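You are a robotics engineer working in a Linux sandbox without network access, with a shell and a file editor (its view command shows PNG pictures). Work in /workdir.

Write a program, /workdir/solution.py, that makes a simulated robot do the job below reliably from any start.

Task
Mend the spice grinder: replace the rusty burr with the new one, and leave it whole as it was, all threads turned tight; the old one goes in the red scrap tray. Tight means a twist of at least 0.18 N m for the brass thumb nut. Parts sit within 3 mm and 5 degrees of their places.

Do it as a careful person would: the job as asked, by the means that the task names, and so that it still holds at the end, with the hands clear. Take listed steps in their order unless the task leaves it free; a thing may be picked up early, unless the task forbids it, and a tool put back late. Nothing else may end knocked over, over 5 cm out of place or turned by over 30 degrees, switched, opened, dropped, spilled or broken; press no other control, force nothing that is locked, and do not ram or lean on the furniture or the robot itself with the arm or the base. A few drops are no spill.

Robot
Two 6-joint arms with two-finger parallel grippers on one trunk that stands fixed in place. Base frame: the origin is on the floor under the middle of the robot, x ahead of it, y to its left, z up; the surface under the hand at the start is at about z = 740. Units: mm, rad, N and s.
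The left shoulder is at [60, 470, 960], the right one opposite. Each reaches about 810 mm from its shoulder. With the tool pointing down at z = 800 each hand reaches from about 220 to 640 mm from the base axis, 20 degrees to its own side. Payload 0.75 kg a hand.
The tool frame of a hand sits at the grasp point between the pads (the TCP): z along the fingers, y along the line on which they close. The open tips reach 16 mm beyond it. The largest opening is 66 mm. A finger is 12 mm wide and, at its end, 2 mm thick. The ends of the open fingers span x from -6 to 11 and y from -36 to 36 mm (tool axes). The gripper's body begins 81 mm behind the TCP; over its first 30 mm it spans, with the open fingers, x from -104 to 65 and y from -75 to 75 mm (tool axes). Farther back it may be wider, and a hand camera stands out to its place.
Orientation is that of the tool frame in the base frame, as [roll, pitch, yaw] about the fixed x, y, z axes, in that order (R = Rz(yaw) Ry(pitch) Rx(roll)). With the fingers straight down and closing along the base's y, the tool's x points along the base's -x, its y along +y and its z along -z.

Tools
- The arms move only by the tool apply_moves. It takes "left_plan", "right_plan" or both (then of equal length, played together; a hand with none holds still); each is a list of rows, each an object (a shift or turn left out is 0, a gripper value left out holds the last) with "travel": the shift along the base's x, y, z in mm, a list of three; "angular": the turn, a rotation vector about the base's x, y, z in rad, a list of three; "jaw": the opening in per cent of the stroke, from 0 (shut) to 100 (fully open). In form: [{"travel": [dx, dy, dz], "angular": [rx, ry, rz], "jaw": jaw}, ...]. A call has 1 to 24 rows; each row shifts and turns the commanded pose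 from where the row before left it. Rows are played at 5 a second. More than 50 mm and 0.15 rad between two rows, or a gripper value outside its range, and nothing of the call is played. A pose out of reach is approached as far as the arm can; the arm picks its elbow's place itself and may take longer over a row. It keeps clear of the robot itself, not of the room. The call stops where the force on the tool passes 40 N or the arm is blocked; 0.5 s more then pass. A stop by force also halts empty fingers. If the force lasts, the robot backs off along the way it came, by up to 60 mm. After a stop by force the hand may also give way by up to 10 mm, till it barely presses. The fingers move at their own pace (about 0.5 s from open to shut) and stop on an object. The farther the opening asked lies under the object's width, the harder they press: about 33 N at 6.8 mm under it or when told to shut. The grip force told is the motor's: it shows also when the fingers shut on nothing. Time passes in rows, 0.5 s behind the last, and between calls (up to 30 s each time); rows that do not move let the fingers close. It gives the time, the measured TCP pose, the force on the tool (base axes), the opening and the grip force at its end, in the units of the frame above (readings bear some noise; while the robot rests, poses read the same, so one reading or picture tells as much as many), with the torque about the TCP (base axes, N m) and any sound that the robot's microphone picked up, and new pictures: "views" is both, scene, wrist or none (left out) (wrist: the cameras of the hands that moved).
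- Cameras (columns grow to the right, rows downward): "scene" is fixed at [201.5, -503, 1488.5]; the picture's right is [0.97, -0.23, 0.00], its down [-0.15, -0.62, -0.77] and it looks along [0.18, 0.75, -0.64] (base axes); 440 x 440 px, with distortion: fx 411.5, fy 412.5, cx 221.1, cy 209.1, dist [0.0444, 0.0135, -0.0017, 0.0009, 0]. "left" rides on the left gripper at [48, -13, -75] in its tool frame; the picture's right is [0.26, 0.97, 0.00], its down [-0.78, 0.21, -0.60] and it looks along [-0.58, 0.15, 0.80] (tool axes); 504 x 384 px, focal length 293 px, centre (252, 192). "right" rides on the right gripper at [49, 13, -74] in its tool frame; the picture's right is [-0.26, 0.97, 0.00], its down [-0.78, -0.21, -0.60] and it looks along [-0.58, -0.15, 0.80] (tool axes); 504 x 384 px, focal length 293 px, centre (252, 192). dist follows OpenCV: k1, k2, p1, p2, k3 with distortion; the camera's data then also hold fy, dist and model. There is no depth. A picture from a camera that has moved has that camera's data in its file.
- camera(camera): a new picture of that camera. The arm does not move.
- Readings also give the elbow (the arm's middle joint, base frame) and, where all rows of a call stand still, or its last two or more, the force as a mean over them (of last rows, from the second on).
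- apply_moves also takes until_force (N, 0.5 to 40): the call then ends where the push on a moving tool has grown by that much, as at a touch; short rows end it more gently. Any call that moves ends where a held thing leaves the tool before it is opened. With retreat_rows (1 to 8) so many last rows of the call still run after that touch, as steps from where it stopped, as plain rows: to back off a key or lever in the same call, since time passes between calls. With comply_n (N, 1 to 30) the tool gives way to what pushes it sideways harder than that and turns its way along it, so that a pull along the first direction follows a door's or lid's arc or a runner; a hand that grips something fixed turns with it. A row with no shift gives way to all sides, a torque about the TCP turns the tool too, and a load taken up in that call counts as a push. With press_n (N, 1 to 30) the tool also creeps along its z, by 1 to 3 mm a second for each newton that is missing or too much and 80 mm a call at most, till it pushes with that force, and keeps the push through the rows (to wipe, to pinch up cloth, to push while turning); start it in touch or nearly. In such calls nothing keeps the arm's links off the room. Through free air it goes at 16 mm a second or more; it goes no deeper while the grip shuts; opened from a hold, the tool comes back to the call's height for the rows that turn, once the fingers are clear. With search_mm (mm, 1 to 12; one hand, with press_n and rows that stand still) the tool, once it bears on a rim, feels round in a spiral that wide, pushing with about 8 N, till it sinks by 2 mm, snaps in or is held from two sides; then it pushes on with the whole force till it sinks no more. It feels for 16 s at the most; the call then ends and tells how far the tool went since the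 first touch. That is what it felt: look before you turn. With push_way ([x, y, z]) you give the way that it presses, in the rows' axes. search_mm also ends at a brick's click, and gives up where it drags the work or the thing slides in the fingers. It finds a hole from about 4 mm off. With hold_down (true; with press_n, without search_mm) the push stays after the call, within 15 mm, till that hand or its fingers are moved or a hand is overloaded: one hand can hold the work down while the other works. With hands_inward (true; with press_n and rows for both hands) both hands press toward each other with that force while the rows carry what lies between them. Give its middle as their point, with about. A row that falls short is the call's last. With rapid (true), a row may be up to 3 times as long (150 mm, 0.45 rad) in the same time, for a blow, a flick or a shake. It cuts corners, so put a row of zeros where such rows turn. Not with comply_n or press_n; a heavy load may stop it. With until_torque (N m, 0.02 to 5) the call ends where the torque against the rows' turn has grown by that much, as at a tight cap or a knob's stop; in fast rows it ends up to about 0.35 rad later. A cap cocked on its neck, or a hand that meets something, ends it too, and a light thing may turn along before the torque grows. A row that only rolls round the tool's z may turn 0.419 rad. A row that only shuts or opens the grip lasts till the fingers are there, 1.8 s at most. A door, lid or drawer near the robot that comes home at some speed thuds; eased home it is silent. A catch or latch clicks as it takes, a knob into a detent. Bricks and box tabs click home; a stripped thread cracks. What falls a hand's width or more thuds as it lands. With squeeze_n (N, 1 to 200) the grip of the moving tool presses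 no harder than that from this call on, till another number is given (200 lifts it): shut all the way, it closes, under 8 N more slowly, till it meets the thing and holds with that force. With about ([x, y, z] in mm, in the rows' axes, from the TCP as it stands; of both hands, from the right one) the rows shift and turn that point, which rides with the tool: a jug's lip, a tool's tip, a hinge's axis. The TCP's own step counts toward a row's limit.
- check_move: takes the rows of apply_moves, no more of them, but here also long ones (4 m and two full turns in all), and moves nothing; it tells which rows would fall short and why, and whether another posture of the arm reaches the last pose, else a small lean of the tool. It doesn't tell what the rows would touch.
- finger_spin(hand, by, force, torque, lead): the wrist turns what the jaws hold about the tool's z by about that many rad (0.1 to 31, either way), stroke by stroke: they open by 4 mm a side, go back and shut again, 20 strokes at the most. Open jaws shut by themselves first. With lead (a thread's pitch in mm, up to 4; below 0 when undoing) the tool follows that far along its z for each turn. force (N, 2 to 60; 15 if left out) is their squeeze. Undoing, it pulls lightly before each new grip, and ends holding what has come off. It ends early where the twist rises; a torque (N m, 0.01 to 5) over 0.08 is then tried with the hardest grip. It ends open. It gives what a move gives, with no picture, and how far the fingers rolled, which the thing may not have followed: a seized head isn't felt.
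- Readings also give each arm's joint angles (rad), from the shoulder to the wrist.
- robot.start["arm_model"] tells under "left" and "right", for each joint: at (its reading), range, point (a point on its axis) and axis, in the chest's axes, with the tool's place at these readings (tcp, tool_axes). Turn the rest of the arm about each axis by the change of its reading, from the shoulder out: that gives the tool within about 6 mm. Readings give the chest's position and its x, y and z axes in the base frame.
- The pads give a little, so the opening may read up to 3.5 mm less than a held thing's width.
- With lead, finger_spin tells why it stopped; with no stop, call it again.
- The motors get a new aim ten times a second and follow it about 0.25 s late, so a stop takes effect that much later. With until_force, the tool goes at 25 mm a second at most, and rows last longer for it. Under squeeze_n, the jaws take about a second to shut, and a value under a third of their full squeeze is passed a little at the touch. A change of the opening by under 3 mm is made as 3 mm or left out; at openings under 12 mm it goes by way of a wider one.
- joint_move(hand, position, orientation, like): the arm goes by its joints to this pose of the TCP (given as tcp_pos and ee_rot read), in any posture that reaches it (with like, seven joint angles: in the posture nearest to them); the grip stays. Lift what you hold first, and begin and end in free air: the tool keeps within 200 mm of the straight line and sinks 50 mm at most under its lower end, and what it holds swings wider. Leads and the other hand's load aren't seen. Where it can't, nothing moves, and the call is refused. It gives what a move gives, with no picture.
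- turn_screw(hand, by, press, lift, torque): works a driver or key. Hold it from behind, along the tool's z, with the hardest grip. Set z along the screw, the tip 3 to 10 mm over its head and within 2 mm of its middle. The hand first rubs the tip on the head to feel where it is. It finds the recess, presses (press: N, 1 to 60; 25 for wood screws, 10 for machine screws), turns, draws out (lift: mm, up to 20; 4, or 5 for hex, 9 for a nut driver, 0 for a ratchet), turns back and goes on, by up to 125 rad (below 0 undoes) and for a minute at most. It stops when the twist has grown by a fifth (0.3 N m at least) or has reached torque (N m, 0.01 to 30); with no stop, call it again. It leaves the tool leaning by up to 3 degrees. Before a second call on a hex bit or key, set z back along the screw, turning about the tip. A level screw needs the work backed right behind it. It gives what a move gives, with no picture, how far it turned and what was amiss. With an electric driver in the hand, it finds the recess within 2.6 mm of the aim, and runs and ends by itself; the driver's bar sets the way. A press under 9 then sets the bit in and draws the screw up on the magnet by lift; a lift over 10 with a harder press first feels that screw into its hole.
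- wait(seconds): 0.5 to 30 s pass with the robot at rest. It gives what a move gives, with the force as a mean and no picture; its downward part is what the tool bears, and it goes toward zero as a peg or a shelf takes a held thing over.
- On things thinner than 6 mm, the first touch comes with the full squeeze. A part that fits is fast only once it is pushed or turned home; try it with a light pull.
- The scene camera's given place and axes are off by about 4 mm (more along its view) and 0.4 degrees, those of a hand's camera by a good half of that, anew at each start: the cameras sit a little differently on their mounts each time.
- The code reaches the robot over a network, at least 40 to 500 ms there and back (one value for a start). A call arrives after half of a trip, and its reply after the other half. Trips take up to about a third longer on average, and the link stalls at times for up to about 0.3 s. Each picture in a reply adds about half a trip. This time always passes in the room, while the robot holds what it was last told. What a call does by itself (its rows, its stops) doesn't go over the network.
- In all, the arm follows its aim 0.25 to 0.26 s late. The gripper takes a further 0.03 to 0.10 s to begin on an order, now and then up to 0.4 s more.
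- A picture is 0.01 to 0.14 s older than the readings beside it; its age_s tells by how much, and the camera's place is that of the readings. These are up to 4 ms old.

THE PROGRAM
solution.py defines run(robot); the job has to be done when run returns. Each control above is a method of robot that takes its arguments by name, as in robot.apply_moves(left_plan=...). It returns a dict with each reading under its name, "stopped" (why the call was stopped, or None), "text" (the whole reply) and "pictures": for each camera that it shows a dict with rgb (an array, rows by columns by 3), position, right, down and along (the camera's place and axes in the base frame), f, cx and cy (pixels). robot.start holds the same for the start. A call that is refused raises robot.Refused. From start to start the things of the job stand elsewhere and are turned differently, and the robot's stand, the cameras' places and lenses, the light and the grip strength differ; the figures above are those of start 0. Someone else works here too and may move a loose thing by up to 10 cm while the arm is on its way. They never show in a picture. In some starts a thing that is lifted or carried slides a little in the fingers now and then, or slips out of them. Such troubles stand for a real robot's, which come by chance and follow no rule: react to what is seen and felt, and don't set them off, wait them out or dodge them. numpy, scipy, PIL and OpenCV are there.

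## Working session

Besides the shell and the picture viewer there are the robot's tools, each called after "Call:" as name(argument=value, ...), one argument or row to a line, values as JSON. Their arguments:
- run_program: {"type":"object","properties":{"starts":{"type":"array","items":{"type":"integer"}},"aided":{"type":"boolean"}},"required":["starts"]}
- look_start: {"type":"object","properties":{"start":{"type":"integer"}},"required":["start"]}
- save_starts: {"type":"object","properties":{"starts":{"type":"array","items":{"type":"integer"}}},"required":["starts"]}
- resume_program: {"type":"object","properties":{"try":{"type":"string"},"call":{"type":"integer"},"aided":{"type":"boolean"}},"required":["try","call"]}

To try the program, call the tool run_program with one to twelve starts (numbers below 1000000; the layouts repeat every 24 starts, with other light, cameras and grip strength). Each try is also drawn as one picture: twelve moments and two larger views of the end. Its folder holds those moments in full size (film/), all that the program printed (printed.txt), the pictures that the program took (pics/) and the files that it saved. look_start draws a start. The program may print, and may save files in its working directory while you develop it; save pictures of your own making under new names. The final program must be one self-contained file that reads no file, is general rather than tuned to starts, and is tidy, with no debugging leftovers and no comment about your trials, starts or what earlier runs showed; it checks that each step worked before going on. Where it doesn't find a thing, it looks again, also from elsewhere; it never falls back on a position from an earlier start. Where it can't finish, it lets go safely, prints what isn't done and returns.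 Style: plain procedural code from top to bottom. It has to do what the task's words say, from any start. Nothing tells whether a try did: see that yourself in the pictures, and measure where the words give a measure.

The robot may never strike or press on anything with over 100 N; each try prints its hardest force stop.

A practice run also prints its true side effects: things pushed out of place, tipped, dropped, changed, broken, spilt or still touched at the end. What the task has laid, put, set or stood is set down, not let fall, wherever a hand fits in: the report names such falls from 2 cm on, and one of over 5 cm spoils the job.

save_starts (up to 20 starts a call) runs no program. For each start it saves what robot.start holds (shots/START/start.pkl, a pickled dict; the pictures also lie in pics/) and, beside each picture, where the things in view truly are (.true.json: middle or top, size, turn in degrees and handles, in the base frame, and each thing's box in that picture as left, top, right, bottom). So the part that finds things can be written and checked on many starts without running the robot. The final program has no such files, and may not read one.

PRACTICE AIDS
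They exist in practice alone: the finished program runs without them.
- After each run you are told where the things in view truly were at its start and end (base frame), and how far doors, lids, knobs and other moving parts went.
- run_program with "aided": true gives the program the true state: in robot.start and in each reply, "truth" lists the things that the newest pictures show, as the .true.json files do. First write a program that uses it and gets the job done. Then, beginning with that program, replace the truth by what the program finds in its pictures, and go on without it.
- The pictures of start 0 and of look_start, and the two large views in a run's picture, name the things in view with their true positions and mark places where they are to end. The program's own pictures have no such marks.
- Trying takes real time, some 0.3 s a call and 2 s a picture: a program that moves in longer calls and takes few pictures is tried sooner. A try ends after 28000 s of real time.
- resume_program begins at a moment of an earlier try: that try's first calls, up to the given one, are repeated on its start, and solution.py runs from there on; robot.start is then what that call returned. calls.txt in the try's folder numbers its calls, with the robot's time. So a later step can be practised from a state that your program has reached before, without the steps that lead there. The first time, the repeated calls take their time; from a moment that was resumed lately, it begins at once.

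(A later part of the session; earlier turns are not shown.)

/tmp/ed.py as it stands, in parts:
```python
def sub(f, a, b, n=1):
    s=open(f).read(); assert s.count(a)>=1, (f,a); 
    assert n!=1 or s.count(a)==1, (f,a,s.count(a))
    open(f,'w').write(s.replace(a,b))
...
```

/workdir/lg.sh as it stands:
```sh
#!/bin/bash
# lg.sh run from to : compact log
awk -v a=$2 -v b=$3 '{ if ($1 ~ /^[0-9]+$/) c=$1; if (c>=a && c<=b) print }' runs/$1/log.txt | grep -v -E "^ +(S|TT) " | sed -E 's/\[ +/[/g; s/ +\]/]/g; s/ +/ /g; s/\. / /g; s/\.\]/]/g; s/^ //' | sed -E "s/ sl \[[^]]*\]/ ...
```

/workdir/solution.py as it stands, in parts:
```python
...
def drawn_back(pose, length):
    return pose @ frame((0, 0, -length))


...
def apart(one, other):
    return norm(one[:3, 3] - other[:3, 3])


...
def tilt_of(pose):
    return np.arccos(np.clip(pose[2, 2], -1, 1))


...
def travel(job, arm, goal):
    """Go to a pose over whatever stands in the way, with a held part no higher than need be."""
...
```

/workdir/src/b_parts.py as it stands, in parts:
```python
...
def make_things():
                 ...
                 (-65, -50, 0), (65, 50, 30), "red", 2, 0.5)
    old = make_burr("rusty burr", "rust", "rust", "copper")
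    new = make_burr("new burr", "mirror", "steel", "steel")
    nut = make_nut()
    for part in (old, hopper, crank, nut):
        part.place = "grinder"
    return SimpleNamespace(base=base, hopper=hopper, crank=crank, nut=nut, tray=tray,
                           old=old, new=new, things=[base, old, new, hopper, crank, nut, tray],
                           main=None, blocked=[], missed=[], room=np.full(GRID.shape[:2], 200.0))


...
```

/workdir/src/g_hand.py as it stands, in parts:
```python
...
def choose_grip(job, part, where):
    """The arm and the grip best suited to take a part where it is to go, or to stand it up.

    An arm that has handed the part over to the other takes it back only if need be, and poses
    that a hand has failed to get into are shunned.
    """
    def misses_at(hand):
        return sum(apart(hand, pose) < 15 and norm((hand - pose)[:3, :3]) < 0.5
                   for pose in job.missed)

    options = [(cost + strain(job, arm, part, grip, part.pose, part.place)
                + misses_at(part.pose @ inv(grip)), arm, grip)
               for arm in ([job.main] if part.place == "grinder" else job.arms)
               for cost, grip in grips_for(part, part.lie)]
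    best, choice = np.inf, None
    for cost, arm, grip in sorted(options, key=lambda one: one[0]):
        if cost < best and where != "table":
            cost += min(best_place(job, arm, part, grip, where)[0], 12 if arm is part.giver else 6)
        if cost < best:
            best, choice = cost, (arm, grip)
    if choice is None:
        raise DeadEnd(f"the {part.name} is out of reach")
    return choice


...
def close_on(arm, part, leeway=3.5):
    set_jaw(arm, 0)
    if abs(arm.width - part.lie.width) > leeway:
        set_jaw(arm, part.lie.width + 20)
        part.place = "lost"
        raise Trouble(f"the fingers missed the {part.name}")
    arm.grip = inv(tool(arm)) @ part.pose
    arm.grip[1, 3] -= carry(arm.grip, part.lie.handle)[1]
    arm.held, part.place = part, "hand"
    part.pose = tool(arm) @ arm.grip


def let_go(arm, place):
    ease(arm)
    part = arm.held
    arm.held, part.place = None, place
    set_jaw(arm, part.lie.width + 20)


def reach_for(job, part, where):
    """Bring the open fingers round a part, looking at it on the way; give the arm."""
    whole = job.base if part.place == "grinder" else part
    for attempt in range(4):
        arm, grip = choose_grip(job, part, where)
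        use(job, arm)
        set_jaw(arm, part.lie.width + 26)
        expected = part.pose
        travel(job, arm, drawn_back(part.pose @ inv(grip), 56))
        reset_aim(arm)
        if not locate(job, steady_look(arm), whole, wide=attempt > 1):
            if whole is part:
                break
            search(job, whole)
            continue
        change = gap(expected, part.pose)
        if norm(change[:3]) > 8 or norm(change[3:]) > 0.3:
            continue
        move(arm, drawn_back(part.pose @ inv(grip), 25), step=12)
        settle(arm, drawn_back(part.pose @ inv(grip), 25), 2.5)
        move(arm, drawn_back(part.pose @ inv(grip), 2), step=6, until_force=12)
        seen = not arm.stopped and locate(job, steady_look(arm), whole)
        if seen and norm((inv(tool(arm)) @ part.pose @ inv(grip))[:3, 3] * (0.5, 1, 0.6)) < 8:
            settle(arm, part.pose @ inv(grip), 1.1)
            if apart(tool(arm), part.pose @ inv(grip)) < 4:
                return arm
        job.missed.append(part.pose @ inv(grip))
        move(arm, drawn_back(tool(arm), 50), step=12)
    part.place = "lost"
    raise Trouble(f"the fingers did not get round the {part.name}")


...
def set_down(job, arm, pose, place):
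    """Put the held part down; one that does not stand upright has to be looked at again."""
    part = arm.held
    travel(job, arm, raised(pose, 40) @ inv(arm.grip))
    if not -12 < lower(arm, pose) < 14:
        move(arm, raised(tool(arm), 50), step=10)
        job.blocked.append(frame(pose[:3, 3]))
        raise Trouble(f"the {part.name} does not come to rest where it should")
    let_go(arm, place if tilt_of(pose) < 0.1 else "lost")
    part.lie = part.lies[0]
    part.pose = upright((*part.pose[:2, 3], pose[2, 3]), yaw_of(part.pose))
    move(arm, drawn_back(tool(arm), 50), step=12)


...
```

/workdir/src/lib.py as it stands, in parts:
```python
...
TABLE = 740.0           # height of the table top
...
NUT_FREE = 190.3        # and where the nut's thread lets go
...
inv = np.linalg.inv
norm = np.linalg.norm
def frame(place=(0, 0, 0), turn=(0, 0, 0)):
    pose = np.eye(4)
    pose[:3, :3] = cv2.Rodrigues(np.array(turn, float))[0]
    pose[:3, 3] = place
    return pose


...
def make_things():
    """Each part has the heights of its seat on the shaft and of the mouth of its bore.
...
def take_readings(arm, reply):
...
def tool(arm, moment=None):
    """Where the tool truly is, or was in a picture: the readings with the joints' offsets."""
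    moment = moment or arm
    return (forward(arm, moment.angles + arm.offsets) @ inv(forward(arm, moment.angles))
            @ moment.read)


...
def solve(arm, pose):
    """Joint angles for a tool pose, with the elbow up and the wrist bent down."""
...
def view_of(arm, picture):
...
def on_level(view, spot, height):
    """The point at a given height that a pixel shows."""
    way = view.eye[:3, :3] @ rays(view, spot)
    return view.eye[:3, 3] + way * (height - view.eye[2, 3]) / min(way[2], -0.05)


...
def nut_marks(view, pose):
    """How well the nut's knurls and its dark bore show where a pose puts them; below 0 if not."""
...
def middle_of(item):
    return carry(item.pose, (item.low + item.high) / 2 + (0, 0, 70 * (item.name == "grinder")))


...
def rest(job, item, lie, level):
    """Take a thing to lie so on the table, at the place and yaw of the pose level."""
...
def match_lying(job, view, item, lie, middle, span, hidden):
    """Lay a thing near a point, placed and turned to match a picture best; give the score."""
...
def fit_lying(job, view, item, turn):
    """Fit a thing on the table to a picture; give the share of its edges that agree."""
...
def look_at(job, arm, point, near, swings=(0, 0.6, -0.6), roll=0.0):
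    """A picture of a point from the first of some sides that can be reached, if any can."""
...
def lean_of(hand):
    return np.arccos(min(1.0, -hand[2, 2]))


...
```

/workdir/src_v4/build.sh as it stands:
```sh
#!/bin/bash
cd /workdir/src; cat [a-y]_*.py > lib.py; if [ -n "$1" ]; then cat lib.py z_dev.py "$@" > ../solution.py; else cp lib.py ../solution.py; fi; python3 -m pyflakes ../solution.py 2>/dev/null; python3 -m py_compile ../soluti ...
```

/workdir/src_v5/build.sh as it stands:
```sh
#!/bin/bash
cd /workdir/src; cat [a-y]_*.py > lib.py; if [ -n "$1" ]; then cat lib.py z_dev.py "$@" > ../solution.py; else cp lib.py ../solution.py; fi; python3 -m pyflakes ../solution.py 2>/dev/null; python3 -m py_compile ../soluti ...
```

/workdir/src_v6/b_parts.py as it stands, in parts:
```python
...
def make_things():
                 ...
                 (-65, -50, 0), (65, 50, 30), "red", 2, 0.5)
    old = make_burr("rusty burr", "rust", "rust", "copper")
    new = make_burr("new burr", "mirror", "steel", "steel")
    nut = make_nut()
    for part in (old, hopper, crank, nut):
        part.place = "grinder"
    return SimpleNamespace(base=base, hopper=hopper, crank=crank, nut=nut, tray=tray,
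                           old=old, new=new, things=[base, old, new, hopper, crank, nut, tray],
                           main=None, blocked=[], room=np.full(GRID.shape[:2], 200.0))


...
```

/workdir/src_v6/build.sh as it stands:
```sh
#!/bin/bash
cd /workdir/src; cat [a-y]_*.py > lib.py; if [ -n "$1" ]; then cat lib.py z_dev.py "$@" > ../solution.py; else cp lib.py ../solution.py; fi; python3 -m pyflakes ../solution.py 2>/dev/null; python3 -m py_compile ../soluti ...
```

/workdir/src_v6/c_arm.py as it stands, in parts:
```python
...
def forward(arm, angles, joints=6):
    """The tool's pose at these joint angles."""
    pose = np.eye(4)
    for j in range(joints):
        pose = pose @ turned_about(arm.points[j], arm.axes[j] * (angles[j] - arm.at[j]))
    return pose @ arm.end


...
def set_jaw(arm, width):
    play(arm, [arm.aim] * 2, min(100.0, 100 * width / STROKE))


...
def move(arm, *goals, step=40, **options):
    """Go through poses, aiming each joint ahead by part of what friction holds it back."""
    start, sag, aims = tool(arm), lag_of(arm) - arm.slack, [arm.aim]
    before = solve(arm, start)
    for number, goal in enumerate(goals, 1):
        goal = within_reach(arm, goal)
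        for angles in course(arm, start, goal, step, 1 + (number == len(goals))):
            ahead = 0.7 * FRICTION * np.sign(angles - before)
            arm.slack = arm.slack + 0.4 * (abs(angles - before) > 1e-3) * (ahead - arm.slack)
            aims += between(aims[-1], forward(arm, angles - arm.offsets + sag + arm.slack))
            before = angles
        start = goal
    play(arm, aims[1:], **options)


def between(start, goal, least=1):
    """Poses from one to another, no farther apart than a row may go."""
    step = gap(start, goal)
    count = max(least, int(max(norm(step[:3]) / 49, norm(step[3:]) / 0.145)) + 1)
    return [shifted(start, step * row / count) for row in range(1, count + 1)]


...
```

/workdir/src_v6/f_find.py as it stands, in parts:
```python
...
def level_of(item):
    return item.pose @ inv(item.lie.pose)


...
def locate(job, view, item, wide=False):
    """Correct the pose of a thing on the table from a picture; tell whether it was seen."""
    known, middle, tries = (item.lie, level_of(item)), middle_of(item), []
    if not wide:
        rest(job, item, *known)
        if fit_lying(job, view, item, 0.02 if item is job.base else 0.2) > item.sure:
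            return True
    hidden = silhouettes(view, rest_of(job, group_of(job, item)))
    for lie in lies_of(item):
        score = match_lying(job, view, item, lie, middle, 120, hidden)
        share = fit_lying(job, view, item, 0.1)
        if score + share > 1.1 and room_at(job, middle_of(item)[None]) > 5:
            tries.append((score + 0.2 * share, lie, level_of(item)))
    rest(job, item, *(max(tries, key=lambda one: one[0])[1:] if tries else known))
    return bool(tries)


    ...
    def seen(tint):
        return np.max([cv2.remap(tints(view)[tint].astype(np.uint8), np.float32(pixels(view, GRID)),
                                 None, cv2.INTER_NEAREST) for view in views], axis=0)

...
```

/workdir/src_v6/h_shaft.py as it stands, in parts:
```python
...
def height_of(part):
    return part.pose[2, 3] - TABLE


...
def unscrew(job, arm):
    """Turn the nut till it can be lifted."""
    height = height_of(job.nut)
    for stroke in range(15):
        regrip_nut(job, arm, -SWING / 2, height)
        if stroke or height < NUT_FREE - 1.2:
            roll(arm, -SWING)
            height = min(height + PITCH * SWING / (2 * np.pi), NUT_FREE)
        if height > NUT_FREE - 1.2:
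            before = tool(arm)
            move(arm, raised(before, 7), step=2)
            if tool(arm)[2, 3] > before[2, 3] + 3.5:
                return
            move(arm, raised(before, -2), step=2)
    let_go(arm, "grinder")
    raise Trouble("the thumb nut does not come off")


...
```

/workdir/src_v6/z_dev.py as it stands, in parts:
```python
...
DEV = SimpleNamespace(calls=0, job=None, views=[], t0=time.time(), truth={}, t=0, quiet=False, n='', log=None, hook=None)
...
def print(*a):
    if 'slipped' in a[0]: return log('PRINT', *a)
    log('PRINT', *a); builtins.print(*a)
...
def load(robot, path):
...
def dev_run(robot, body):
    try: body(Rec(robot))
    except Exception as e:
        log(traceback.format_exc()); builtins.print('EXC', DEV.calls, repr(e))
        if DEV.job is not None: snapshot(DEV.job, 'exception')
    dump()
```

```bash
cd /workdir; cp /tmp/solution_048.py solution.py; cmp solution.py src/lib.py && echo restored; python3 - <<'EOF'
import pickle, numpy as np, glob
s=pickle.load(open(sorted(glob.glob('shots/*/start.pkl'))[0],'rb'))
print(np.array(s['arm_model']['left']['range']))
from PIL import Image
P='runs/048_start125/pics/'
W=Image.new('RGB',(1200,300))
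for i,(n,c) in enumerate((('434',(255,95)),('449',(252,103)),('454',(240,100)),('459',(243,150)))):
    W.paste(Image.open(P+n+'_left.png').convert('RGB').crop((c[0]-60,c[1]-60,c[0]+60,c[1]+60)).resize((300,300),Image.LANCZOS),(300*i,0))
W.save('/tmp/m.png')
EOF
sed -n 1,84p src/b_parts.py; cat src/d_see.py
```

```text
restored
[[-3.05433  3.05433]
 [-1.81514  1.22173]
 [ 0.       0.     ]
 [ 0.03491  3.10669]
 [-3.05433  3.05433]
 [-1.8326   2.19911]
 [-3.05433  3.05433]]
# ---------------------------------------------------------------- the things of the job

def thing(name, solids, low, high, tint, folds, sure, **more):
    """A thing whose origin is the middle of its foot.

    Low and high bound it, it looks the same in so many folds of a turn, and it is where it was
    expected if the share sure of its edges is found there in a picture.
    """
    hull = outline(frame((1, 1, 1e4)), [(solids, np.eye(4))])[0]
    item = SimpleNamespace(name=name, solids=solids, low=np.array(low, float), hull=hull,
                           high=np.array(high, float), tint=tint, folds=folds, sure=sure,
                           pose=None, place="table", giver=None, lies=[], **more)
    item.lie = SimpleNamespace(pose=np.eye(4), folds=folds, solids=solids)
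    return item


def resting(item, turn):
    """The turned pose in which a thing just touches level zero."""
    return raised(turn, -carry(turn, item.hull)[:, 2].min())


def add_lie(part, tilt, spin, handle, width, yaws=(0, 180), pad=PAD, solids=None):
    """A way for a part to lie on the table: its grip's point, width and yaws, and its look."""
    pose = resting(part, frame(turn=(0, np.radians(tilt), 0))
                   @ upright((0, 0, 0), np.radians(spin)))
    part.lies.append(SimpleNamespace(pose=pose, folds=1 if tilt % 180 else part.folds, pad=pad,
                                     handle=handle, width=width, yaws=np.radians(yaws),
                                     solids=solids or part.solids))
    part.lie = part.lies[0]


def make_burr(name, body, top, tint):
    """Bright steel mirrors the table on its steep faces, and the ceiling on those that look up."""
    def solids(side):
        return [lathe(top, [(0, 0), (19.2, 0)]), lathe(top, [(8.9, 36), (0, 36)]),
                lathe(side, [(19.2, 0), (19.2, 3), (11.5, 18), (8.9, 18), (8.9, 36)]),
                pillar("black", 4.35, -0.05, 36.05)]

    burr = thing(name, solids(body), (-19, -19, 0), (19, 19, 36), tint, 4, 0.65,
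                 seat=100, bore=0, proud=5)
    add_lie(burr, 0, 0, (0, 0, 28), 18, range(0, 360, 15))
    add_lie(burr, 106, 0, (0, 0, 29), 18, solids=solids(top))
    add_lie(burr, 180, 0, (0, 0, 3), 35, range(0, 360, 30))
    return burr


def make_nut():
    """On the grinder the nut's knurled side mirrors the dark bowl."""
    def solids(side):
        return [lathe(side, [(13.4, 0), (13.4, 14)]),
                lathe("brass", [(13.4, 14), (11, 15.5), (9, 18.5), (5, 20.5), (0, 21)]),
                lathe("brass", [(13.4, 0), (3.3, 0)]), lathe("black", [(3.3, 0), (0, 0)])]

    nut = thing("thumb nut", solids("knob"), (-14, -14, 0), (14, 14, 21), "brass", 24, 0.65,
                seat=184, bore=0, proud=5.5)
    add_lie(nut, 0, 0, (0, 0, 11.8), 26, range(0, 360, 30), (0, 0, 7.5), solids("brass"))
    add_lie(nut, 90, 0, (0, 0, 8), 26, solids=solids("brass"))
    add_lie(nut, 180, 0, (0, 0, 7), 26, range(0, 360, 30), solids=solids("brass"))
    return nut


def make_things():
    """Each part has the heights of its seat on the shaft and of the mouth of its bore.

    It is not home if a picture shows it more than proud above its seat.
    """
    screws = [lathe("brass", [(3.1, 100), (3.1, 100.8), (0, 102)], at)
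              for at in product((-50.3, 50.3), repeat=2)]
    base = thing("grinder", screws + [
        pillar("iron", 70, 0, 14), pillar("iron", 57, 14, 91), pillar("iron", 61.5, 91, 100),
        lathe("iron", [(29.5, 100), (29.5, 110)]),
        lathe("steel", [(29.5, 110), (28, 111.3), (22.8, 111.3), (22.8, 108)]),
        pillar("iron", 4, 100, SHOULDER - 0.5), pillar("steel", 4, SHOULDER - 0.5, SHOULDER),
        lathe("steel", [(3, SHOULDER), (3, STUD_TOP), (0, STUD_TOP)]),
    ], (-70, -70, 0), (70, 70, 100), "copper", 1, 0.4)
    hopper = thing("hopper", [
        lathe("copper", [(34, 0), (34, 12), (33, 12), (43.4, 32), (52.9, 51), (52.9, 67.3)]),
        lathe("rim", [(52.9, 67.3), (50.1, 67.3)]),
        lathe("bowl", [(50.1, 67.3), (50.1, 51), (40.6, 32), (30, 12), (30, 0)]),
        box("iron", (-6, 6), (-49, 49), (60, 67.5)),
        lathe("iron", [(11, 57), (11, 72), (0, 72)]),
    ], (-53, -53, 0), (53, 53, 72), "copper", 2, 0.5, seat=100, bore=57, proud=7.5)
    add_lie(hopper, 0, 0, (0, 0, 66), 20, (90, 270))
    add_lie(hopper, 70, 0, None, 0, solids=hopper.solids[:3] + hopper.solids[4:])
# ---------------------------------------------------------------- pictures

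def look(arm):
    picture = arm.robot.camera(camera=arm.name)["pictures"][arm.name]
    return view_of(arm, picture)


def view_of(arm, picture):
    view = SimpleNamespace(arm=arm, angles=arm.angles, read=arm.read, width=arm.width,
                           rgb=np.array(picture["rgb"], np.float32)[..., :3], focal=picture["f"],
                           centre=np.array([picture["cx"], picture["cy"]]) - 0.5)
    view.size = np.array(view.rgb.shape[1::-1])
    red, green, blue = cv2.split(view.rgb + 4)
    yellow = (green > 1.25 * blue) & (green > 0.7 * red) & (green < 1.1 * red) & (green > 70)
    view.table = np.median(view.rgb[yellow], axis=0) if yellow.sum() > 500 else COLOURS[0]
    view.hues = hues(view.rgb / view.table)
    place_camera(view)
    return view


def hues(colours):
    """Warmth, blueness and lightness of colours that are given as multiples of the table's."""
    red, green, blue = np.moveaxis(colours, -1, 0)
    light = (red + green) / 2
    return np.stack([1.3 * (red - green) / (red + green + 0.1),
                     (blue - light) / (blue + light + 0.1),
                     0.8 * (light - 1) / (light + 1)], -1)


def camera_on(arm):
    return frame(arm.mount[:3], arm.mount[3:]) @ arm.camera


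def place_camera(view):
    """Set the camera's pose, and mask what the fingers hide, by the arm's present calibration."""
    view.eye = camera_on(view.arm)
    covered = np.zeros(view.rgb.shape[:2], np.uint8)
    for side, sections in product((-1, 1), FINGER_COVERS):
        corners = pixels(view, finger_corners(view.width, side, sections))
        cv2.fillConvexPoly(covered, cv2.convexHull(corners.round().astype(np.int32)), 1)
    view.mask = cv2.dilate(covered, np.ones((9, 9))) > 0
    view.eye = tool(view.arm, view) @ view.eye


def pixels(view, points):
    local = carry(inv(view.eye), points)
    return view.focal * local[..., :2] / np.maximum(local[..., 2:], 1e-3) + view.centre


def rays(view, spots):
    flat = (np.asarray(spots, float) - view.centre) / view.focal
    return np.concatenate([flat, np.ones(flat.shape[:-1] + (1,))], -1)


def on_level(view, spot, height):
    """The point at a given height that a pixel shows."""
    way = view.eye[:3, :3] @ rays(view, spot)
    return view.eye[:3, 3] + way * (height - view.eye[2, 3]) / min(way[2], -0.05)


def in_sight(view, spots):
    """Which pixels lie in the picture and are not hidden by the fingers."""
    inside = ((spots > 4) & (spots < view.size - 5)).all(-1)
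    column, row = np.where(inside[..., None], spots, 0).round().astype(int).T
    return inside & ~view.mask[row, column].T


def find_edges(view, scene, others, reach):
    """Look across each visible edge of a scene's model for the step in colour it should make."""
    points, beside = outline(view.eye, scene)
    spots = pixels(view, points)
    along = pixels(view, beside) - spots
    along /= norm(along, axis=1)[:, None] + 1e-12
    across = along[:, ::-1] * (-1, 1)
    depth = carry(inv(view.eye), points)[:, 2]
    keep = np.flatnonzero(in_sight(view, spots))

    offsets = np.array([-2, -0.25, 0.25, 2])[:, None, None]
    probes = rays(view, spots[keep] + offsets * across[keep]).reshape(-1, 3)
    met, paint = (a.reshape(4, -1) for a in cast(view.eye, scene + others, probes))
    step = COLOURS[paint[2]] - COLOURS[paint[1]]
    plain = np.flatnonzero((norm(step, axis=1) > 40) & (abs(met[1:3].min(0) - depth[keep]) < 7)
                           & (paint[0] == paint[1]) & (paint[2] == paint[3]))
    plain = plain[np.unique(spots[keep[plain]] // 3, axis=0, return_index=True)[1]]
    if len(plain) < 8:
        return None
    keep, step = keep[plain], step[plain]
    points, spots, along, across = points[keep], spots[keep], along[keep], across[keep]

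    shifts = np.arange(-reach - 2, reach + 2.1, 0.5)
    profile = 0
    for aside in (-1, 0, 1):
        grid = (spots + aside * along)[:, None] + shifts[:, None] * across[:, None]
        colours = cv2.remap(view.rgb, grid.astype(np.float32), None, cv2.INTER_LINEAR,
                            borderMode=cv2.BORDER_REPLICATE)
        profile = profile + (colours * step[:, None]).sum(2) / (3 * norm(step, axis=1)[:, None])
    slope = 2 * gaussian_filter1d(profile, 1.4, axis=1, order=1, mode="nearest")
    before, middle, after, shifts = slope[:, :-2], slope[:, 1:-1], slope[:, 2:], shifts[1:-1]
    peaks = (middle >= before) & (middle > after) & (abs(shifts) <= reach)
    merit = np.where(peaks, middle * np.exp(-0.5 * (shifts / reach) ** 2), 0)
    best = np.arange(len(merit)), merit.argmax(1)
    curve = np.minimum(before - 2 * middle + after, -1e-6)
    shift = (shifts + 0.25 * (before - after) / curve)[best]
    shift += 0.3 * np.sign(step.sum(1))         # blur moves an edge toward its darker side
    found = (merit[best] > 0) & (middle[best] > np.maximum(3, 0.06 * norm(step, axis=1)))
    if found.sum() < 8:
        return None
    return SimpleNamespace(points=points[found], across=across[found], sought=len(found),
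                           spots=(spots + shift[:, None] * across)[found])


def misses(view, edges, motion):
    """By how many pixels the model's edges, moved so, miss those found in the picture."""
    return ((pixels(view, carry(motion, edges.points)) - edges.spots) * edges.across).sum(1)


def fit(view, scene, others, pivot, spread, reaches=(8, 5, 3, 2)):
    """The motion that lays a scene on the picture, and the share of its edges that then agree.

    The spread bounds the shift along, and the turn about, the axes of the pivot's frame.
    """
    def motion(values):
        return pivot @ frame(values[:3], values[3:]) @ inv(pivot)

    values = np.zeros(6)
    zoom = np.clip(0.6 * view.focal / carry(inv(view.eye), pivot[:3, 3])[2], 1, 2)
    for reach in zoom * np.array(reaches):
        edges = find_edges(view, moved(scene, motion(values)), others, reach)
        if not edges:
            return np.eye(4), 0.0
        edges.points = carry(inv(motion(values)), edges.points)
        values = refine(lambda v: misses(view, edges, motion(v)), values, np.array(spread, float),
                        reach / 4, 70 / len(edges.points))
    agreeing = abs(misses(view, edges, motion(values))) < 1.2 * zoom
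    return motion(values), agreeing.sum() / (edges.sought + 8)


def match(view, scene, middle, span, hidden=False):
    """Slide a drawing of a scene over the picture by up to span pixels.

    Gives the level shift of its middle that fits best, and how alike the hues are there, up to 1.
    """
    spots = pixels(view, outline(view.eye, scene)[0])
    low = np.maximum(spots.min(0) - 10, -span)
    high = np.minimum(spots.max(0) + 10, view.size + span)
    if (high - low < 10).any():
        return np.eye(4), 0.0
    grain = int((high - low).max() // 80) + 1
    low, high, span = (low // grain).astype(int), (high // grain).astype(int), int(span / grain) + 1
    grid = np.stack(np.meshgrid(*map(np.arange, low, high)), -1)
    depth, paint = cast(view.eye, scene, rays(view, (grid.reshape(-1, 2) + 0.5) * grain - 0.5))
    depth, paint = depth.reshape(grid.shape[:2]), paint.reshape(grid.shape[:2])
    drawing = cv2.GaussianBlur(hues(COLOURS / COLOURS[0])[paint], (3, 3), 0)
    zone = cv2.dilate(np.isfinite(depth).astype(np.float32), np.ones((9, 9)))

    width, height = view.size // grain
    seen = ~(view.mask | hidden)[..., None]
    both = np.dstack([view.hues * seen, seen])[:height * grain, :width * grain].astype(np.float32)
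    both = cv2.resize(both, (width, height), interpolation=cv2.INTER_AREA)
    both = np.pad(both, ((3 * span,) * 2, (3 * span,) * 2, (0, 0)))
    both = both[low[1] + 2 * span:high[1] + 4 * span, low[0] + 2 * span:high[0] + 4 * span]
    picture, seen = both[..., :3], both[..., 3]
    shared, ours, theirs = (cv2.matchTemplate(image, kernel, cv2.TM_CCORR) for image, kernel in (
        (picture, drawing), ((picture ** 2).sum(2), zone),
        (0.3 + 0.7 * seen, (drawing ** 2).sum(2))))
    score = 2 * shared / (ours + theirs + 1)
    best = np.unravel_index(score.argmax(), score.shape)
    spot = pixels(view, middle) + grain * (np.array(best[::-1]) - span)
    return frame(on_level(view, spot, middle[2]) - middle), score[best]


def nut_marks(view, pose):
    """How well the nut's knurls and its dark bore show where a pose puts them; below 0 if not."""
    def shade(spots):
        green = (view.rgb[..., 1] + 10) / view.table[1]
        return np.log(cv2.remap(green, np.float32(spots[None]), None, cv2.INTER_LINEAR,
                                borderMode=cv2.BORDER_REPLICATE)[0])

    eye = carry(inv(pose), view.eye[:3, 3])
    eye, angles = eye / norm(eye), np.arange(60) * np.pi / 30
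    side = np.concatenate([ring(13, height, angles) for height in range(2, 13)])
    spots = pixels(view, carry(pose, side))
    axis = pixels(view, carry(pose, side + (0, 0, 1))) - spots
    axis /= norm(axis, axis=1)[:, None] + 1e-9
    along, across = ((shade(spots + way) - shade(spots - way)) ** 2
                     for way in (axis, axis[:, ::-1] * (-1, 1)))
    facing = np.maximum(0, side[:, :2] @ eye[:2] / 13) * in_sight(view, spots)
    knurls = np.pi * np.mean(facing * ((across - along) / (across + along + 0.003) - 0.3))
    bore = np.percentile(shade(pixels(view, carry(pose, ring(1.5, 0, angles)))), 25)
    return knurls + max(0, -eye[2]) * np.clip(np.log(0.17) - bore, -0.4, 0.4)


def silhouettes(view, scene):
    """The part of a picture that a scene takes up."""
    covered = np.zeros(view.mask.shape, np.uint8)
    for solids, pose in scene:
        for solid in solids:
            points = outline(view.eye, [([solid], pose)])[0]
            if carry(inv(view.eye), points)[:, 2].min() > 20:
                corners = pixels(view, points).round().astype(np.int32)
                cv2.fillConvexPoly(covered, cv2.convexHull(corners), 1)
    return cv2.dilate(covered, np.ones((7, 7))) > 0
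```

View /tmp/m.png

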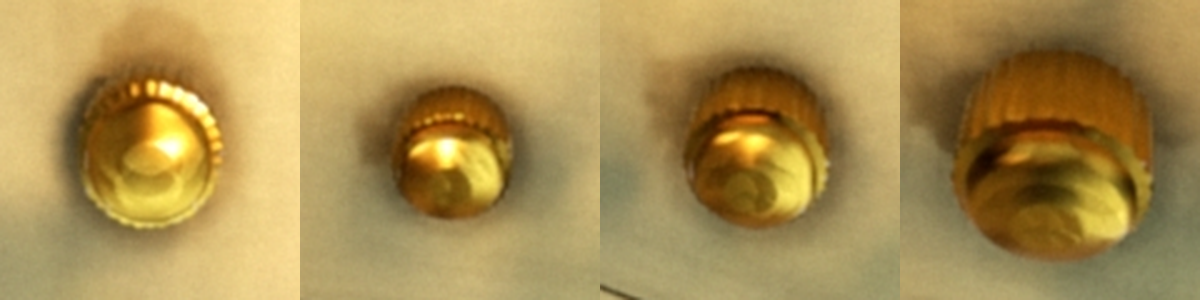

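```bash
cd /workdir; cat runs/048_start125/pics/434_left.json; cat > nutpic.py <<'EOF'
import sys, json, pickle
import numpy as np, cv2
exec(open(sys.argv[1]).read())
from PIL import Image
np.set_printoptions(precision=2, suppress=True, linewidth=200)
job=pickle.load(open(sorted(__import__('glob').glob('runs/046_start109/state_*.pkl'))[0],'rb'))
arm=job.arms[0]; arm.offsets=np.zeros(6); arm.mount=np.zeros(6)
def load(path,width=52):
    d=json.load(open(path+'.json')); d['rgb']=np.array(Image.open(path+'.png').convert('RGB'))
    cam=np.eye(4); cam[:3,:3]=Rotation.from_matrix(np.column_stack([d['right'],d['down'],d['along']])).as_matrix(); cam[:3,3]=d['position']
    arm.read=cam@inv(arm.camera); arm.angles=solve(arm,arm.read); arm.width=width
    return view_of(arm,d)
for n,c in (('434',(255,95)),('438',(240,76)),('441',(244,77)),('445',(240,75)),('449',(252,103)),('454',(240,100)),('459',(243,150))):
    view=load('runs/048_start125/pics/'+n+'_left')
    j=make_things(); j.main=arm; nut=j.nut; nut.place='table'; j.things=[nut]
    p=on_level(view,c,TABLE+12); rest(j,nut,nut.lies[0],frame(p)); s=f'{n} lean {lean_of(arm.read):.2f} at {p.round()} table {view.table} direct {fit_lying(j,view,nut,0.2):.2f} |'
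    for lie in nut.lies:
        rest(j,nut,nut.lies[0],frame(p))
        score=match_lying(j,view,nut,lie,middle_of(nut),120,False); share=fit_lying(j,view,nut,0.1)
        s+=f' ({score:.2f} {share:.2f} marks {nut_marks(view,nut.pose):.2f} off {norm((middle_of(nut)-p)[:2]):.0f})'
    print(s)
EOF
python3 nutpic.py src/lib.py
```

```text
{"position": [467.9, 373.8, 893.4], "right": [-0.9999, -0.008, -0.0049], "down": [-0.0093, 0.8172, 0.5763], "along": [-0.0005, 0.5763, -0.8172], "f": 293.3, "cx": 252.0, "cy": 192.0, "age_s": 0.109}434 lean 0.02 at [467. 417. 752.] table [219. 192. 127.] direct 0.38 | (0.78 0.42 marks -0.09 off 3) (0.75 0.45 marks -0.15 off 7) (0.57 0.52 marks -0.48 off 3)
438 lean 0.02 at [459. 414. 752.] table [220. 193. 124.] direct 0.50 | (0.73 0.45 marks -0.12 off 2) (0.78 0.45 marks 0.01 off 2) (0.53 0.50 marks -0.51 off 2)
441 lean 0.04 at [460. 415. 752.] table [229. 200. 128.] direct 0.59 | (0.71 0.60 marks -0.15 off 2) (0.78 0.36 marks 0.14 off 6) (0.48 0.47 marks -0.53 off 1)
445 lean 0.03 at [462. 415. 752.] table [219. 193. 125.] direct 0.29 | (0.74 0.35 marks -0.15 off 2) (0.79 0.41 marks -0.03 off 1) (0.54 0.22 marks -0.46 off 3)
449 lean 0.18 at [460. 416. 752.] table [208. 184. 120.] direct 0.79 | (0.75 0.78 marks -0.21 off 3) (0.78 0.61 marks -0.13 off 4) (0.55 0.62 marks -0.54 off 1)
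454 lean 0.24 at [463. 416. 752.] table [206. 182. 118.] direct 0.74 | (0.76 0.72 marks -0.18 off 2) (0.81 0.59 marks -0.09 off 5) (0.58 0.60 marks -0.51 off 2)
459 lean 0.25 at [461. 416. 752.] table [206. 177. 109.] direct 0.74 | (0.77 0.72 marks -0.20 off 5) (0.79 0.68 marks -0.11 off 2) (0.58 0.53 marks -0.46 off 1)
```

```bash
cd /workdir; cp -r src src_v7; cat > /tmp/e2.py <<'EOF'
exec(open('/tmp/ed.py').read())
b='src/b_parts.py'; g='src/g_hand.py'; c='src/c_arm.py'; f='src/f_find.py'
sub(b, "main=None, blocked=[], missed=[], room", "main=None, blocked=[], room")
sub(b, '''                           pose=None, place="table", giver=None, lies=[], **more)''',
 '''                           pose=None, place="table", giver=None, stood=True, tried=[], lies=[],
                           **more)''')
sub(g, '''    An arm that has handed the part over to the other takes it back only if need be, and poses
    that a hand has failed to get into are shunned.
    """
    def misses_at(hand):
        return sum(apart(hand, pose) < 15 and norm((hand - pose)[:3, :3]) < 0.5
                   for pose in job.missed)
''', '''    An arm that has handed the part over to the other takes it back only if need be, and poses
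    in which a hand has tried for it in vain are shunned.
    """
    def tries_at(hand):
        return sum(apart(hand, pose) < 15 and norm((hand - pose)[:3, :3]) < 0.5
                   for pose in part.tried)
''')
sub(g, "+ misses_at(part.pose @ inv(grip))", "+ tries_at(part.pose @ inv(grip))")
sub(g, '''        job.missed.append(part.pose @ inv(grip))
''', '')
sub(g, '''        expected = part.pose
        travel(job, arm, drawn_back(part.pose @ inv(grip), 56))
''', '''        expected = part.pose
        part.tried.append(part.pose @ inv(grip))
        travel(job, arm, drawn_back(part.pose @ inv(grip), 56))
''')
sub(g, '''    set_jaw(arm, 0)
    if abs(arm.width''', '''    part.stood = False
    set_jaw(arm, 0)
    if abs(arm.width''')
sub(g, '''    arm.held, part.place = part, "hand"
''', '''    arm.held, part.place, part.tried = part, "hand", []
''')
sub(g, '''    let_go(arm, place if tilt_of(pose) < 0.1 else "lost")
    part.lie = part.lies[0]
''', '''    part.stood = tilt_of(pose) < 0.1 and place != "lost"
    let_go(arm, place if part.stood else "lost")
    part.lie = part.lies[0]
''')
sub(f, '''    """Correct the pose of a thing on the table from a picture; tell whether it was seen."""
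''', '''    """Correct the pose of a thing on the table from a picture; tell whether it was seen.

    In doubt, a thing that has not been gripped since it stood upright is taken to stand so still.
    """
''')
sub(f, '''            tries.append((score + 0.2 * share, lie, level_of(item)))
''', '''            likely = item.stood and tilt_of(lie.pose) < 0.1
            tries.append((score + 0.2 * share + 0.1 * likely, lie, level_of(item)))
''')
sub(c, '''            aims += between(aims[-1], forward(arm, angles - arm.offsets + sag + arm.slack))
''', '''            aim = np.clip(angles - arm.offsets + sag + arm.slack, *(arm.limits + (0.03, -0.03)).T)
            aims += between(aims[-1], forward(arm, aim))
''')
EOF
python3 /tmp/e2.py; cd src; ./build.sh; cd ..; awk 'length>100' solution.py; grep -n "stood\|\.tried" solution.py
grep -E "^==|TT spice" runs/046_start109/log.txt | cut -c1-90 | paste - - | head -20; grep -E "fit [0-9]+ \['grinder'\]" runs/046_start109/log.txt | awk '$2>85' | sed -E 's/ +/ /g' | head -14
```

```text
242:                           pose=None, place="table", giver=None, stood=True, tried=[], lies=[],
947:    In doubt, a thing that has not been gripped since it stood upright is taken to stand so still.
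959:            likely = item.stood and tilt_of(lie.pose) < 0.1
1286:                   for pose in part.tried)
1345:    part.stood = False
1353:    arm.held, part.place, part.tried = part, "hand", []
1372:        part.tried.append(part.pose @ inv(grip))
1416:    part.stood = tilt_of(pose) < 0.1 and place != "lost"
1417:    let_go(arm, place if part.stood else "lost")
== bearings: call 71 t 160.7 real 113 cpu 29	       TT spice grinder base [389.0, 151.0, 838.0] -20.0 0 [740.0, 936.0]
== done thumb nut: call 171 t 328.2 real 278 cpu 36	       TT spice grinder base [386.0, 150.0, 838.0] -23.0 0 [740.0, 936.0]
== done crank: call 192 t 362.0 real 307 cpu 38	       TT spice grinder base [386.0, 150.0, 838.0] -23.0 0 [740.0, 936.0]
== done hopper: call 215 t 403.9 real 343 cpu 39	       TT spice grinder base [386.0, 150.0, 838.0] -23.0 0 [740.0, 936.0]
== lost rusty burr: call 265 t 485.1 real 402 cpu 44	       TT spice grinder base [386.0, 150.0, 838.0] -23.0 0 [740.0, 936.0]
== found rusty burr: call 278 t 509.7 real 419 cpu 46	       TT spice grinder base [386.0, 150.0, 838.0] -23.0 0 [740.0, 936.0]
== done rusty burr: call 304 t 549.6 real 450 cpu 48	       TT spice grinder base [386.0, 150.0, 838.0] -23.0 0 [740.0, 936.0]
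== done new burr: call 361 t 645.8 real 515 cpu 52	       TT spice grinder base [386.0, 150.0, 838.0] -23.0 0 [740.0, 936.0]
== done hopper: call 411 t 722.5 real 587 cpu 55	       TT spice grinder base [386.0, 150.0, 838.0] -23.0 0 [740.0, 936.0]
== done crank: call 453 t 779.9 real 626 cpu 58	       TT spice grinder base [386.0, 150.0, 838.0] -23.0 0 [740.0, 936.0]
== done thumb nut: call 589 t 981.1 real 812 cpu 68	       TT spice grinder base [386.0, 150.0, 838.0] -23.0 0 [740.0, 936.0]
== before end: call 589 t 981.1 real 812 cpu 68	       TT spice grinder base [386.0, 150.0, 838.0] -23.0 0 [740.0, 936.0]
== end: call 592 t 991.9 real 817 cpu 68	       TT spice grinder base [386.0, 150.0, 838.0] -23.0 0 [740.0, 936.0]
 fit 86 ['grinder'] share 0.60 moved [-0.5 -0.2 0.8] [ 0.5 -0.5 0.2]
 fit 92 ['grinder'] share 0.51 moved [-1. -1.3 0.6] [0.1 0. 0.3]
 fit 101 ['grinder'] share 0.62 moved [-0.1 -0.2 0.6] [ 0.4 -0.2 -0.1]
 fit 112 ['grinder'] share 0.50 moved [-0.4 -0.6 0.5] [ 0.3 -0.2 -0. ]
 fit 123 ['grinder'] share 0.50 moved [-0.4 -0.5 0.4] [ 0.2 -0.2 -0.2]
 fit 133 ['grinder'] share 0.49 moved [-0.3 -0. 0.4] [ 0.1 -0.2 0. ]
 fit 144 ['grinder'] share 0.52 moved [-2.5 -1.2 0.4] [-0.1 0. -1.2]
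 fit 155 ['grinder'] share 0.62 moved [-1.6 -0.4 0.5] [ 0.2 -0.1 -0.7]
 fit 176 ['grinder'] share 0.57 moved [-0.3 -0.5 0.3] [ 0. -0.2 -0.9]
 fit 182 ['grinder'] share 0.48 moved [-0.8 0.2 0.7] [ 0.2 -0.3 0.1]
 fit 198 ['grinder'] share 0.64 moved [-0.3 -0.8 0.1] [-0.1 -0.1 -0.6]
 fit 202 ['grinder'] share 0.62 moved [-0.1 0.7 0.5] [-0.1 -0.3 0.2]
 fit 220 ['grinder'] share 0.79 moved [-0.7 -0.3 0.1] [ 0.4 -0.3 0.5]
 fit 227 ['grinder'] share 0.67 moved [-0.7 -0.1 0.1] [-0. -0. 0.3]
```

```bash
cd /workdir; ./lg.sh 046_start109 122 160 150 | cut -c1-130
```

```text
122 245.9 l steady_look/regrip_nut [394.5 154.8 946.9] q5 -2.59 w 46.2 F [-0.5 -0.3 0.7] M [2 1 2] 
fit 123 ['grinder'] share 0.50 moved [-0.4 -0.5 0.4] [0.2 -0.2 -0.2]
124 248.0 l nudge/settle [393.9 155.4 946.8] q5 -2.60 w 46.2 F [1 -0.2 0.8] M [-3 0 3] 
125 249.3 l nudge/settle [392 157 944.8] q5 -2.60 w 46.2 F [2.5 -1.3 0.7] M [-3 -1 -3] 
126 250.6 l set_jaw/close_on [391.6 155.6 945.2] q5 -2.60 w 25.2 F [4.5 -3.9 -0.1] M [-2 2 2] 
127 253.8 l roll/unscrew [391.3 155 945.8] q5 2.60 w 25.2 F [3.2 -4.3 0] M [-16 -21 -4] rel [0.3 -1.5 188.2] [-0.7 -0.3 -62.4]
128 255.1 l set_jaw/let_go [390.3 156.5 945.8] q5 2.61 w 46.2 F [1.3 -0.2 0.3] M [-1 -3 -3] 
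129 256.2 l regrip_nut/unscrew [391.2 159.2 946.1] q5 2.61 w 46.2 F [-0.7 0.4 -1.3] M [-3 4 -2] 
130 257.3 l regrip_nut/unscrew [392.5 156.2 949.9] q5 2.61 w 46.2 F [-0.4 0.3 -1] M [2 -2 2] 
131 260.6 l roll/regrip_nut [394.5 155.9 953.3] q5 -2.58 w 46.2 F [-0.7 0.9 -1] M [0 1 3] 
132 261.5 l steady_look/regrip_nut [394.9 156.1 953.5] q5 -2.59 w 46.2 F [0.6 1 -0.6] M [-7 -3 4] 
fit 133 ['grinder'] share 0.49 moved [-0.3 -0 0.4] [0.1 -0.2 0]
134 263.4 l nudge/settle [394.9 155.2 951.8] q5 -2.60 w 46.2 F [1.7 -2.1 0.2] M [1 2 -1] 
135 264.7 l nudge/settle [394.1 156.9 951.2] q5 -2.59 w 46.2 F [1.1 -0.4 0.1] M [-5 -2 -2] 
136 266.0 l nudge/settle [393.1 157.2 950.2] q5 -2.59 w 46.2 F [0.7 0.2 0.7] M [3 0 0] 
137 267.8 l set_jaw/close_on [392.2 155.4 950] q5 -2.59 w 27.0 F [1.4 -0.8 1.6] M [-16 -3 -2] 
138 271.1 l roll/unscrew [391.6 154.6 950.3] q5 2.60 w 27.0 F [1.2 -2.4 4.9] M [1 -24 -4] rel [0.5 -2.1 188.8] [-0.2 -0.4 -63]
139 272.6 l unscrew/take [389.7 154.5 950.5] q5 2.60 w 27.0 F [0.7 -2.6 -15.3] M [-7 -26 -3] rel [-1.5 -2.9 189] [-0.3 0.2 -62.5]
140 273.7 l unscrew/take [389.4 154 950.3] q5 2.60 w 27.0 F [-0.3 -1 -1.1] M [6 15 4] rel [-1.6 -3.4 188.8] [-0.2 0.2 -62.8]
141 275.0 l set_jaw/let_go [391 155.7 950.5] q5 2.60 w 45.9 F [0.8 -0.6 -0.3] M [3 3 2] 
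142 278.3 l roll/regrip_nut [391.5 156.7 951.6] q5 -2.60 w 45.9 F [0.4 -1.3 0.4] M [-1 -1 1] 
143 279.2 l steady_look/regrip_nut [392.6 155.9 951.8] q5 -2.61 w 45.9 F [0.7 -1.7 -0.5] M [0 3 -2] 
fit 144 ['grinder'] share 0.52 moved [-2.5 -1.2 0.4] [-0.1 0 -1.2]
145 281.1 l nudge/settle [392.4 156 950.8] q5 -2.61 w 45.9 F [2.5 -2.3 0] M [-3 1 -1] 
146 282.4 l nudge/settle [390.1 155 950.7] q5 -2.61 w 45.9 F [2.7 -3.4 0.2] M [4 4 1] 
147 283.7 l nudge/settle [389.9 155.4 949.3] q5 -2.61 w 45.9 F [2.2 -2.2 -0.4] M [4 3 -2] 
148 284.9 l set_jaw/close_on [389.9 154.5 949.3] q5 -2.61 w 26.1 F [3.3 -4 1] M [1 3 3] 
149 288.2 l roll/unscrew [389.5 153.3 949.5] q5 2.58 w 25.2 F [2 -4.1 0.2] M [-7 -26 -2] rel [0.7 -3 189.5] [-0.4 -0.5 -62.7]
150 289.7 l unscrew/take [388.6 153.7 950.2] q5 2.59 w 25.2 F [2 -4.5 -11.9] M [-6 -37 2] rel [-0.4 -2.9 190.1] [-0.3 -0.1 -62.4]
151 290.8 l unscrew/take [388.6 153.6 950.1] q5 2.59 w 25.2 F [0.3 -4.7 -7.5] M [7 -26 -2] rel [-0.3 -3 190] [-0.3 -0.1 -62.4]
152 292.1 l set_jaw/let_go [389.4 156 950.6] q5 2.59 w 46.2 F [-1.4 1.3 -2] M [-1 2 2] 
153 295.4 l roll/regrip_nut [390.6 155.8 951.8] q5 -2.59 w 46.2 F [0 -0.6 -0.8] M [-1 -1 -1] 
154 296.3 l steady_look/regrip_nut [390.4 156 952] q5 -2.60 w 46.2 F [0.9 -0.5 -0.7] M [-3 -5 0] 
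fit 155 ['grinder'] share 0.62 moved [-1.6 -0.4 0.5] [0.2 -0.1 -0.7]
156 298.2 l nudge/settle [390.6 155.9 952.2] q5 -2.60 w 46.2 F [1.9 -2.4 0.3] M [4 4 -1] 
157 299.6 l nudge/settle [390.7 155.8 951.6] q5 -2.60 w 46.2 F [1.8 -2 -0.8] M [3 0 -1] 
158 300.9 l nudge/settle [389.5 155 951.2] q5 -2.59 w 46.2 F [2.1 -1.6 0.4] M [3 7 0] 
159 302.2 l nudge/settle [389.1 154.3 950.3] q5 -2.59 w 46.2 F [1.9 -1.5 0.9] M [0 3 -1] 
160 303.5 l set_jaw/close_on [388.9 154.1 950] q5 -2.58 w 27.0 F [2.8 -1.8 2.9] M [-4 12 -2] 
```

```bash
cd /workdir; python3 - <<'EOF'
import glob,re,collections
C=collections.Counter()
for f in sorted(glob.glob('runs/0[234]*/log.txt')):
    L=open(f).read().split('\n')
    if not any(l.startswith('== bearings') for l in L): continue
    n=0; pulls=[]; bad=False
    for l in L:
        if 'roll/unscrew' in l: n+=1
        if ' unscrew/take' in l and 'regrip' not in l and (not pulls or pulls[-1]!=n): pulls.append(n)
        if l.startswith('PRINT'): bad=True
        if 'draw_off' in l: break
    if n and not bad: C[(pulls[0] if pulls else None,n)]+=1
print(sorted(C.items(),key=str))
EOF
```

```text
[((5, 8), 3), ((5, 9), 1), ((6, 10), 1), ((6, 8), 68), ((6, 9), 7), ((8, 8), 1)]
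```

```bash
cd /workdir; cat > /tmp/e3.py <<'EOF'
exec(open('/tmp/ed.py').read())
h='src/h_shaft.py'
sub(h, '''    height = height_of(job.nut)
    for stroke''', '''    height = job.nut.pose[2, 3] - job.base.pose[2, 3]
    for stroke''')
sub(h, "if stroke or height < NUT_FREE - 1.2:", "if stroke or height < NUT_FREE - 0.3:")
sub(h, "        if height > NUT_FREE - 1.2:\n", "        if height > NUT_FREE - 0.3:\n")
EOF
python3 /tmp/e3.py; cd src; cat > x9.py <<'EOF'
def run(robot):
    def body(robot):
        job = make_things(); job.robot = robot; DEV.job = job
        import glob
        old = pickle.load(open(sorted(glob.glob('/workdir/runs/046_start109/state_*.pkl'))[0], 'rb'))
        arm = old.arms[0]; arm.robot = robot; arm.offsets = np.zeros(6); arm.held = None; arm.slack = np.zeros(6)
        take_readings(arm, robot.start); arm.aim = forward(arm, solve(arm, arm.read) + np.array([0, -0.015, 0.01, 0, 0.005, 0]))
        job.arms = [arm]
        builtins.print('before', arm.angles * 100, tool(arm)[:3, 3])
        view = look_at(job, arm, np.array([425, 490, TABLE]), 280)
        builtins.print('after', arm.angles * 100, tool(arm)[:3, 3], view is not None, DEV.calls)
    dev_run(robot, body)
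EOF
./build.sh x9.py; echo built
```

```text
built
```

Call:
resume_program(
  try="048_start125",
  call=421,
  aided=true,
)

```text
start 125: the program ran to its end; ended at 861 s after 3 calls; force stops 0; side effects: none; picture: runs/050_start125/film.png
truly, at the start (base frame, mm): spice grinder base middle [490.0, 255.0, 838.0], turned -93.0 degrees; new burr middle [509.0, 63.0, 758.0], turned 52.0 degrees; copper hopper middle [490.0, 255.0, 876.0], turned -93.0 degrees; grinder crank middle [488.0, 211.0, 933.0], turned -93.0 degrees; brass thumb nut middle [490.0, 255.0, 934.0], turned -93.0 degrees; rusty burr middle [490.0, 255.0, 858.0], turned -93.0 degrees; leaflet middle [712.0, 375.0, 873.0], turned -90.0 degrees
truly, at the end (base frame, mm): spice grinder base middle [490.0, 255.0, 838.0], turned -93.0 degrees; copper hopper middle [490.0, 255.0, 876.0], turned -93.0 degrees; grinder crank middle [487.0, 209.0, 930.0], turned -93.0 degrees; brass thumb nut middle [422.0, 489.0, 750.0], turned 3.0 degrees; rusty burr middle [517.0, -119.0, 762.0], turned -151.0 degrees; scrap top [520.0, -120.0, 744.0], turned -90.0 degrees; leaflet middle [712.0, 375.0, 873.0], turned -90.0 degrees
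before [ -5.8  67.2  93.9   1.2 219.6   0. ] [469.3 492.1 988.6]
after [ -5.9 -14.5 185.4   0.  141.5  -0.2] [ 375.6  488.5 1024.3] True 3
```

```bash
cd /workdir/src; ./build.sh; cd ..; cmp solution.py src/lib.py && echo final build restored; cat $(ls -d runs/*_start125 | tail -1)/log.txt | cut -c1-200 | tail -12
```

```text
final build restored
   1  859.1 l travel/look_at [ 375.8  488.6 1024.5] q5 -0.00 w 46.4 F [2.4 0.4 0.5] M [1 4 2] sl [ 4 -4 12 -3  7  0] 
   2  860.3 l steady_look/look_at [ 375.6  488.5 1024.3] q5 -0.00 w 46.4 F [1.7 0.  0.7] M [-1  2  3] sl [ 3 -3 11 -3  8 -1] 
```

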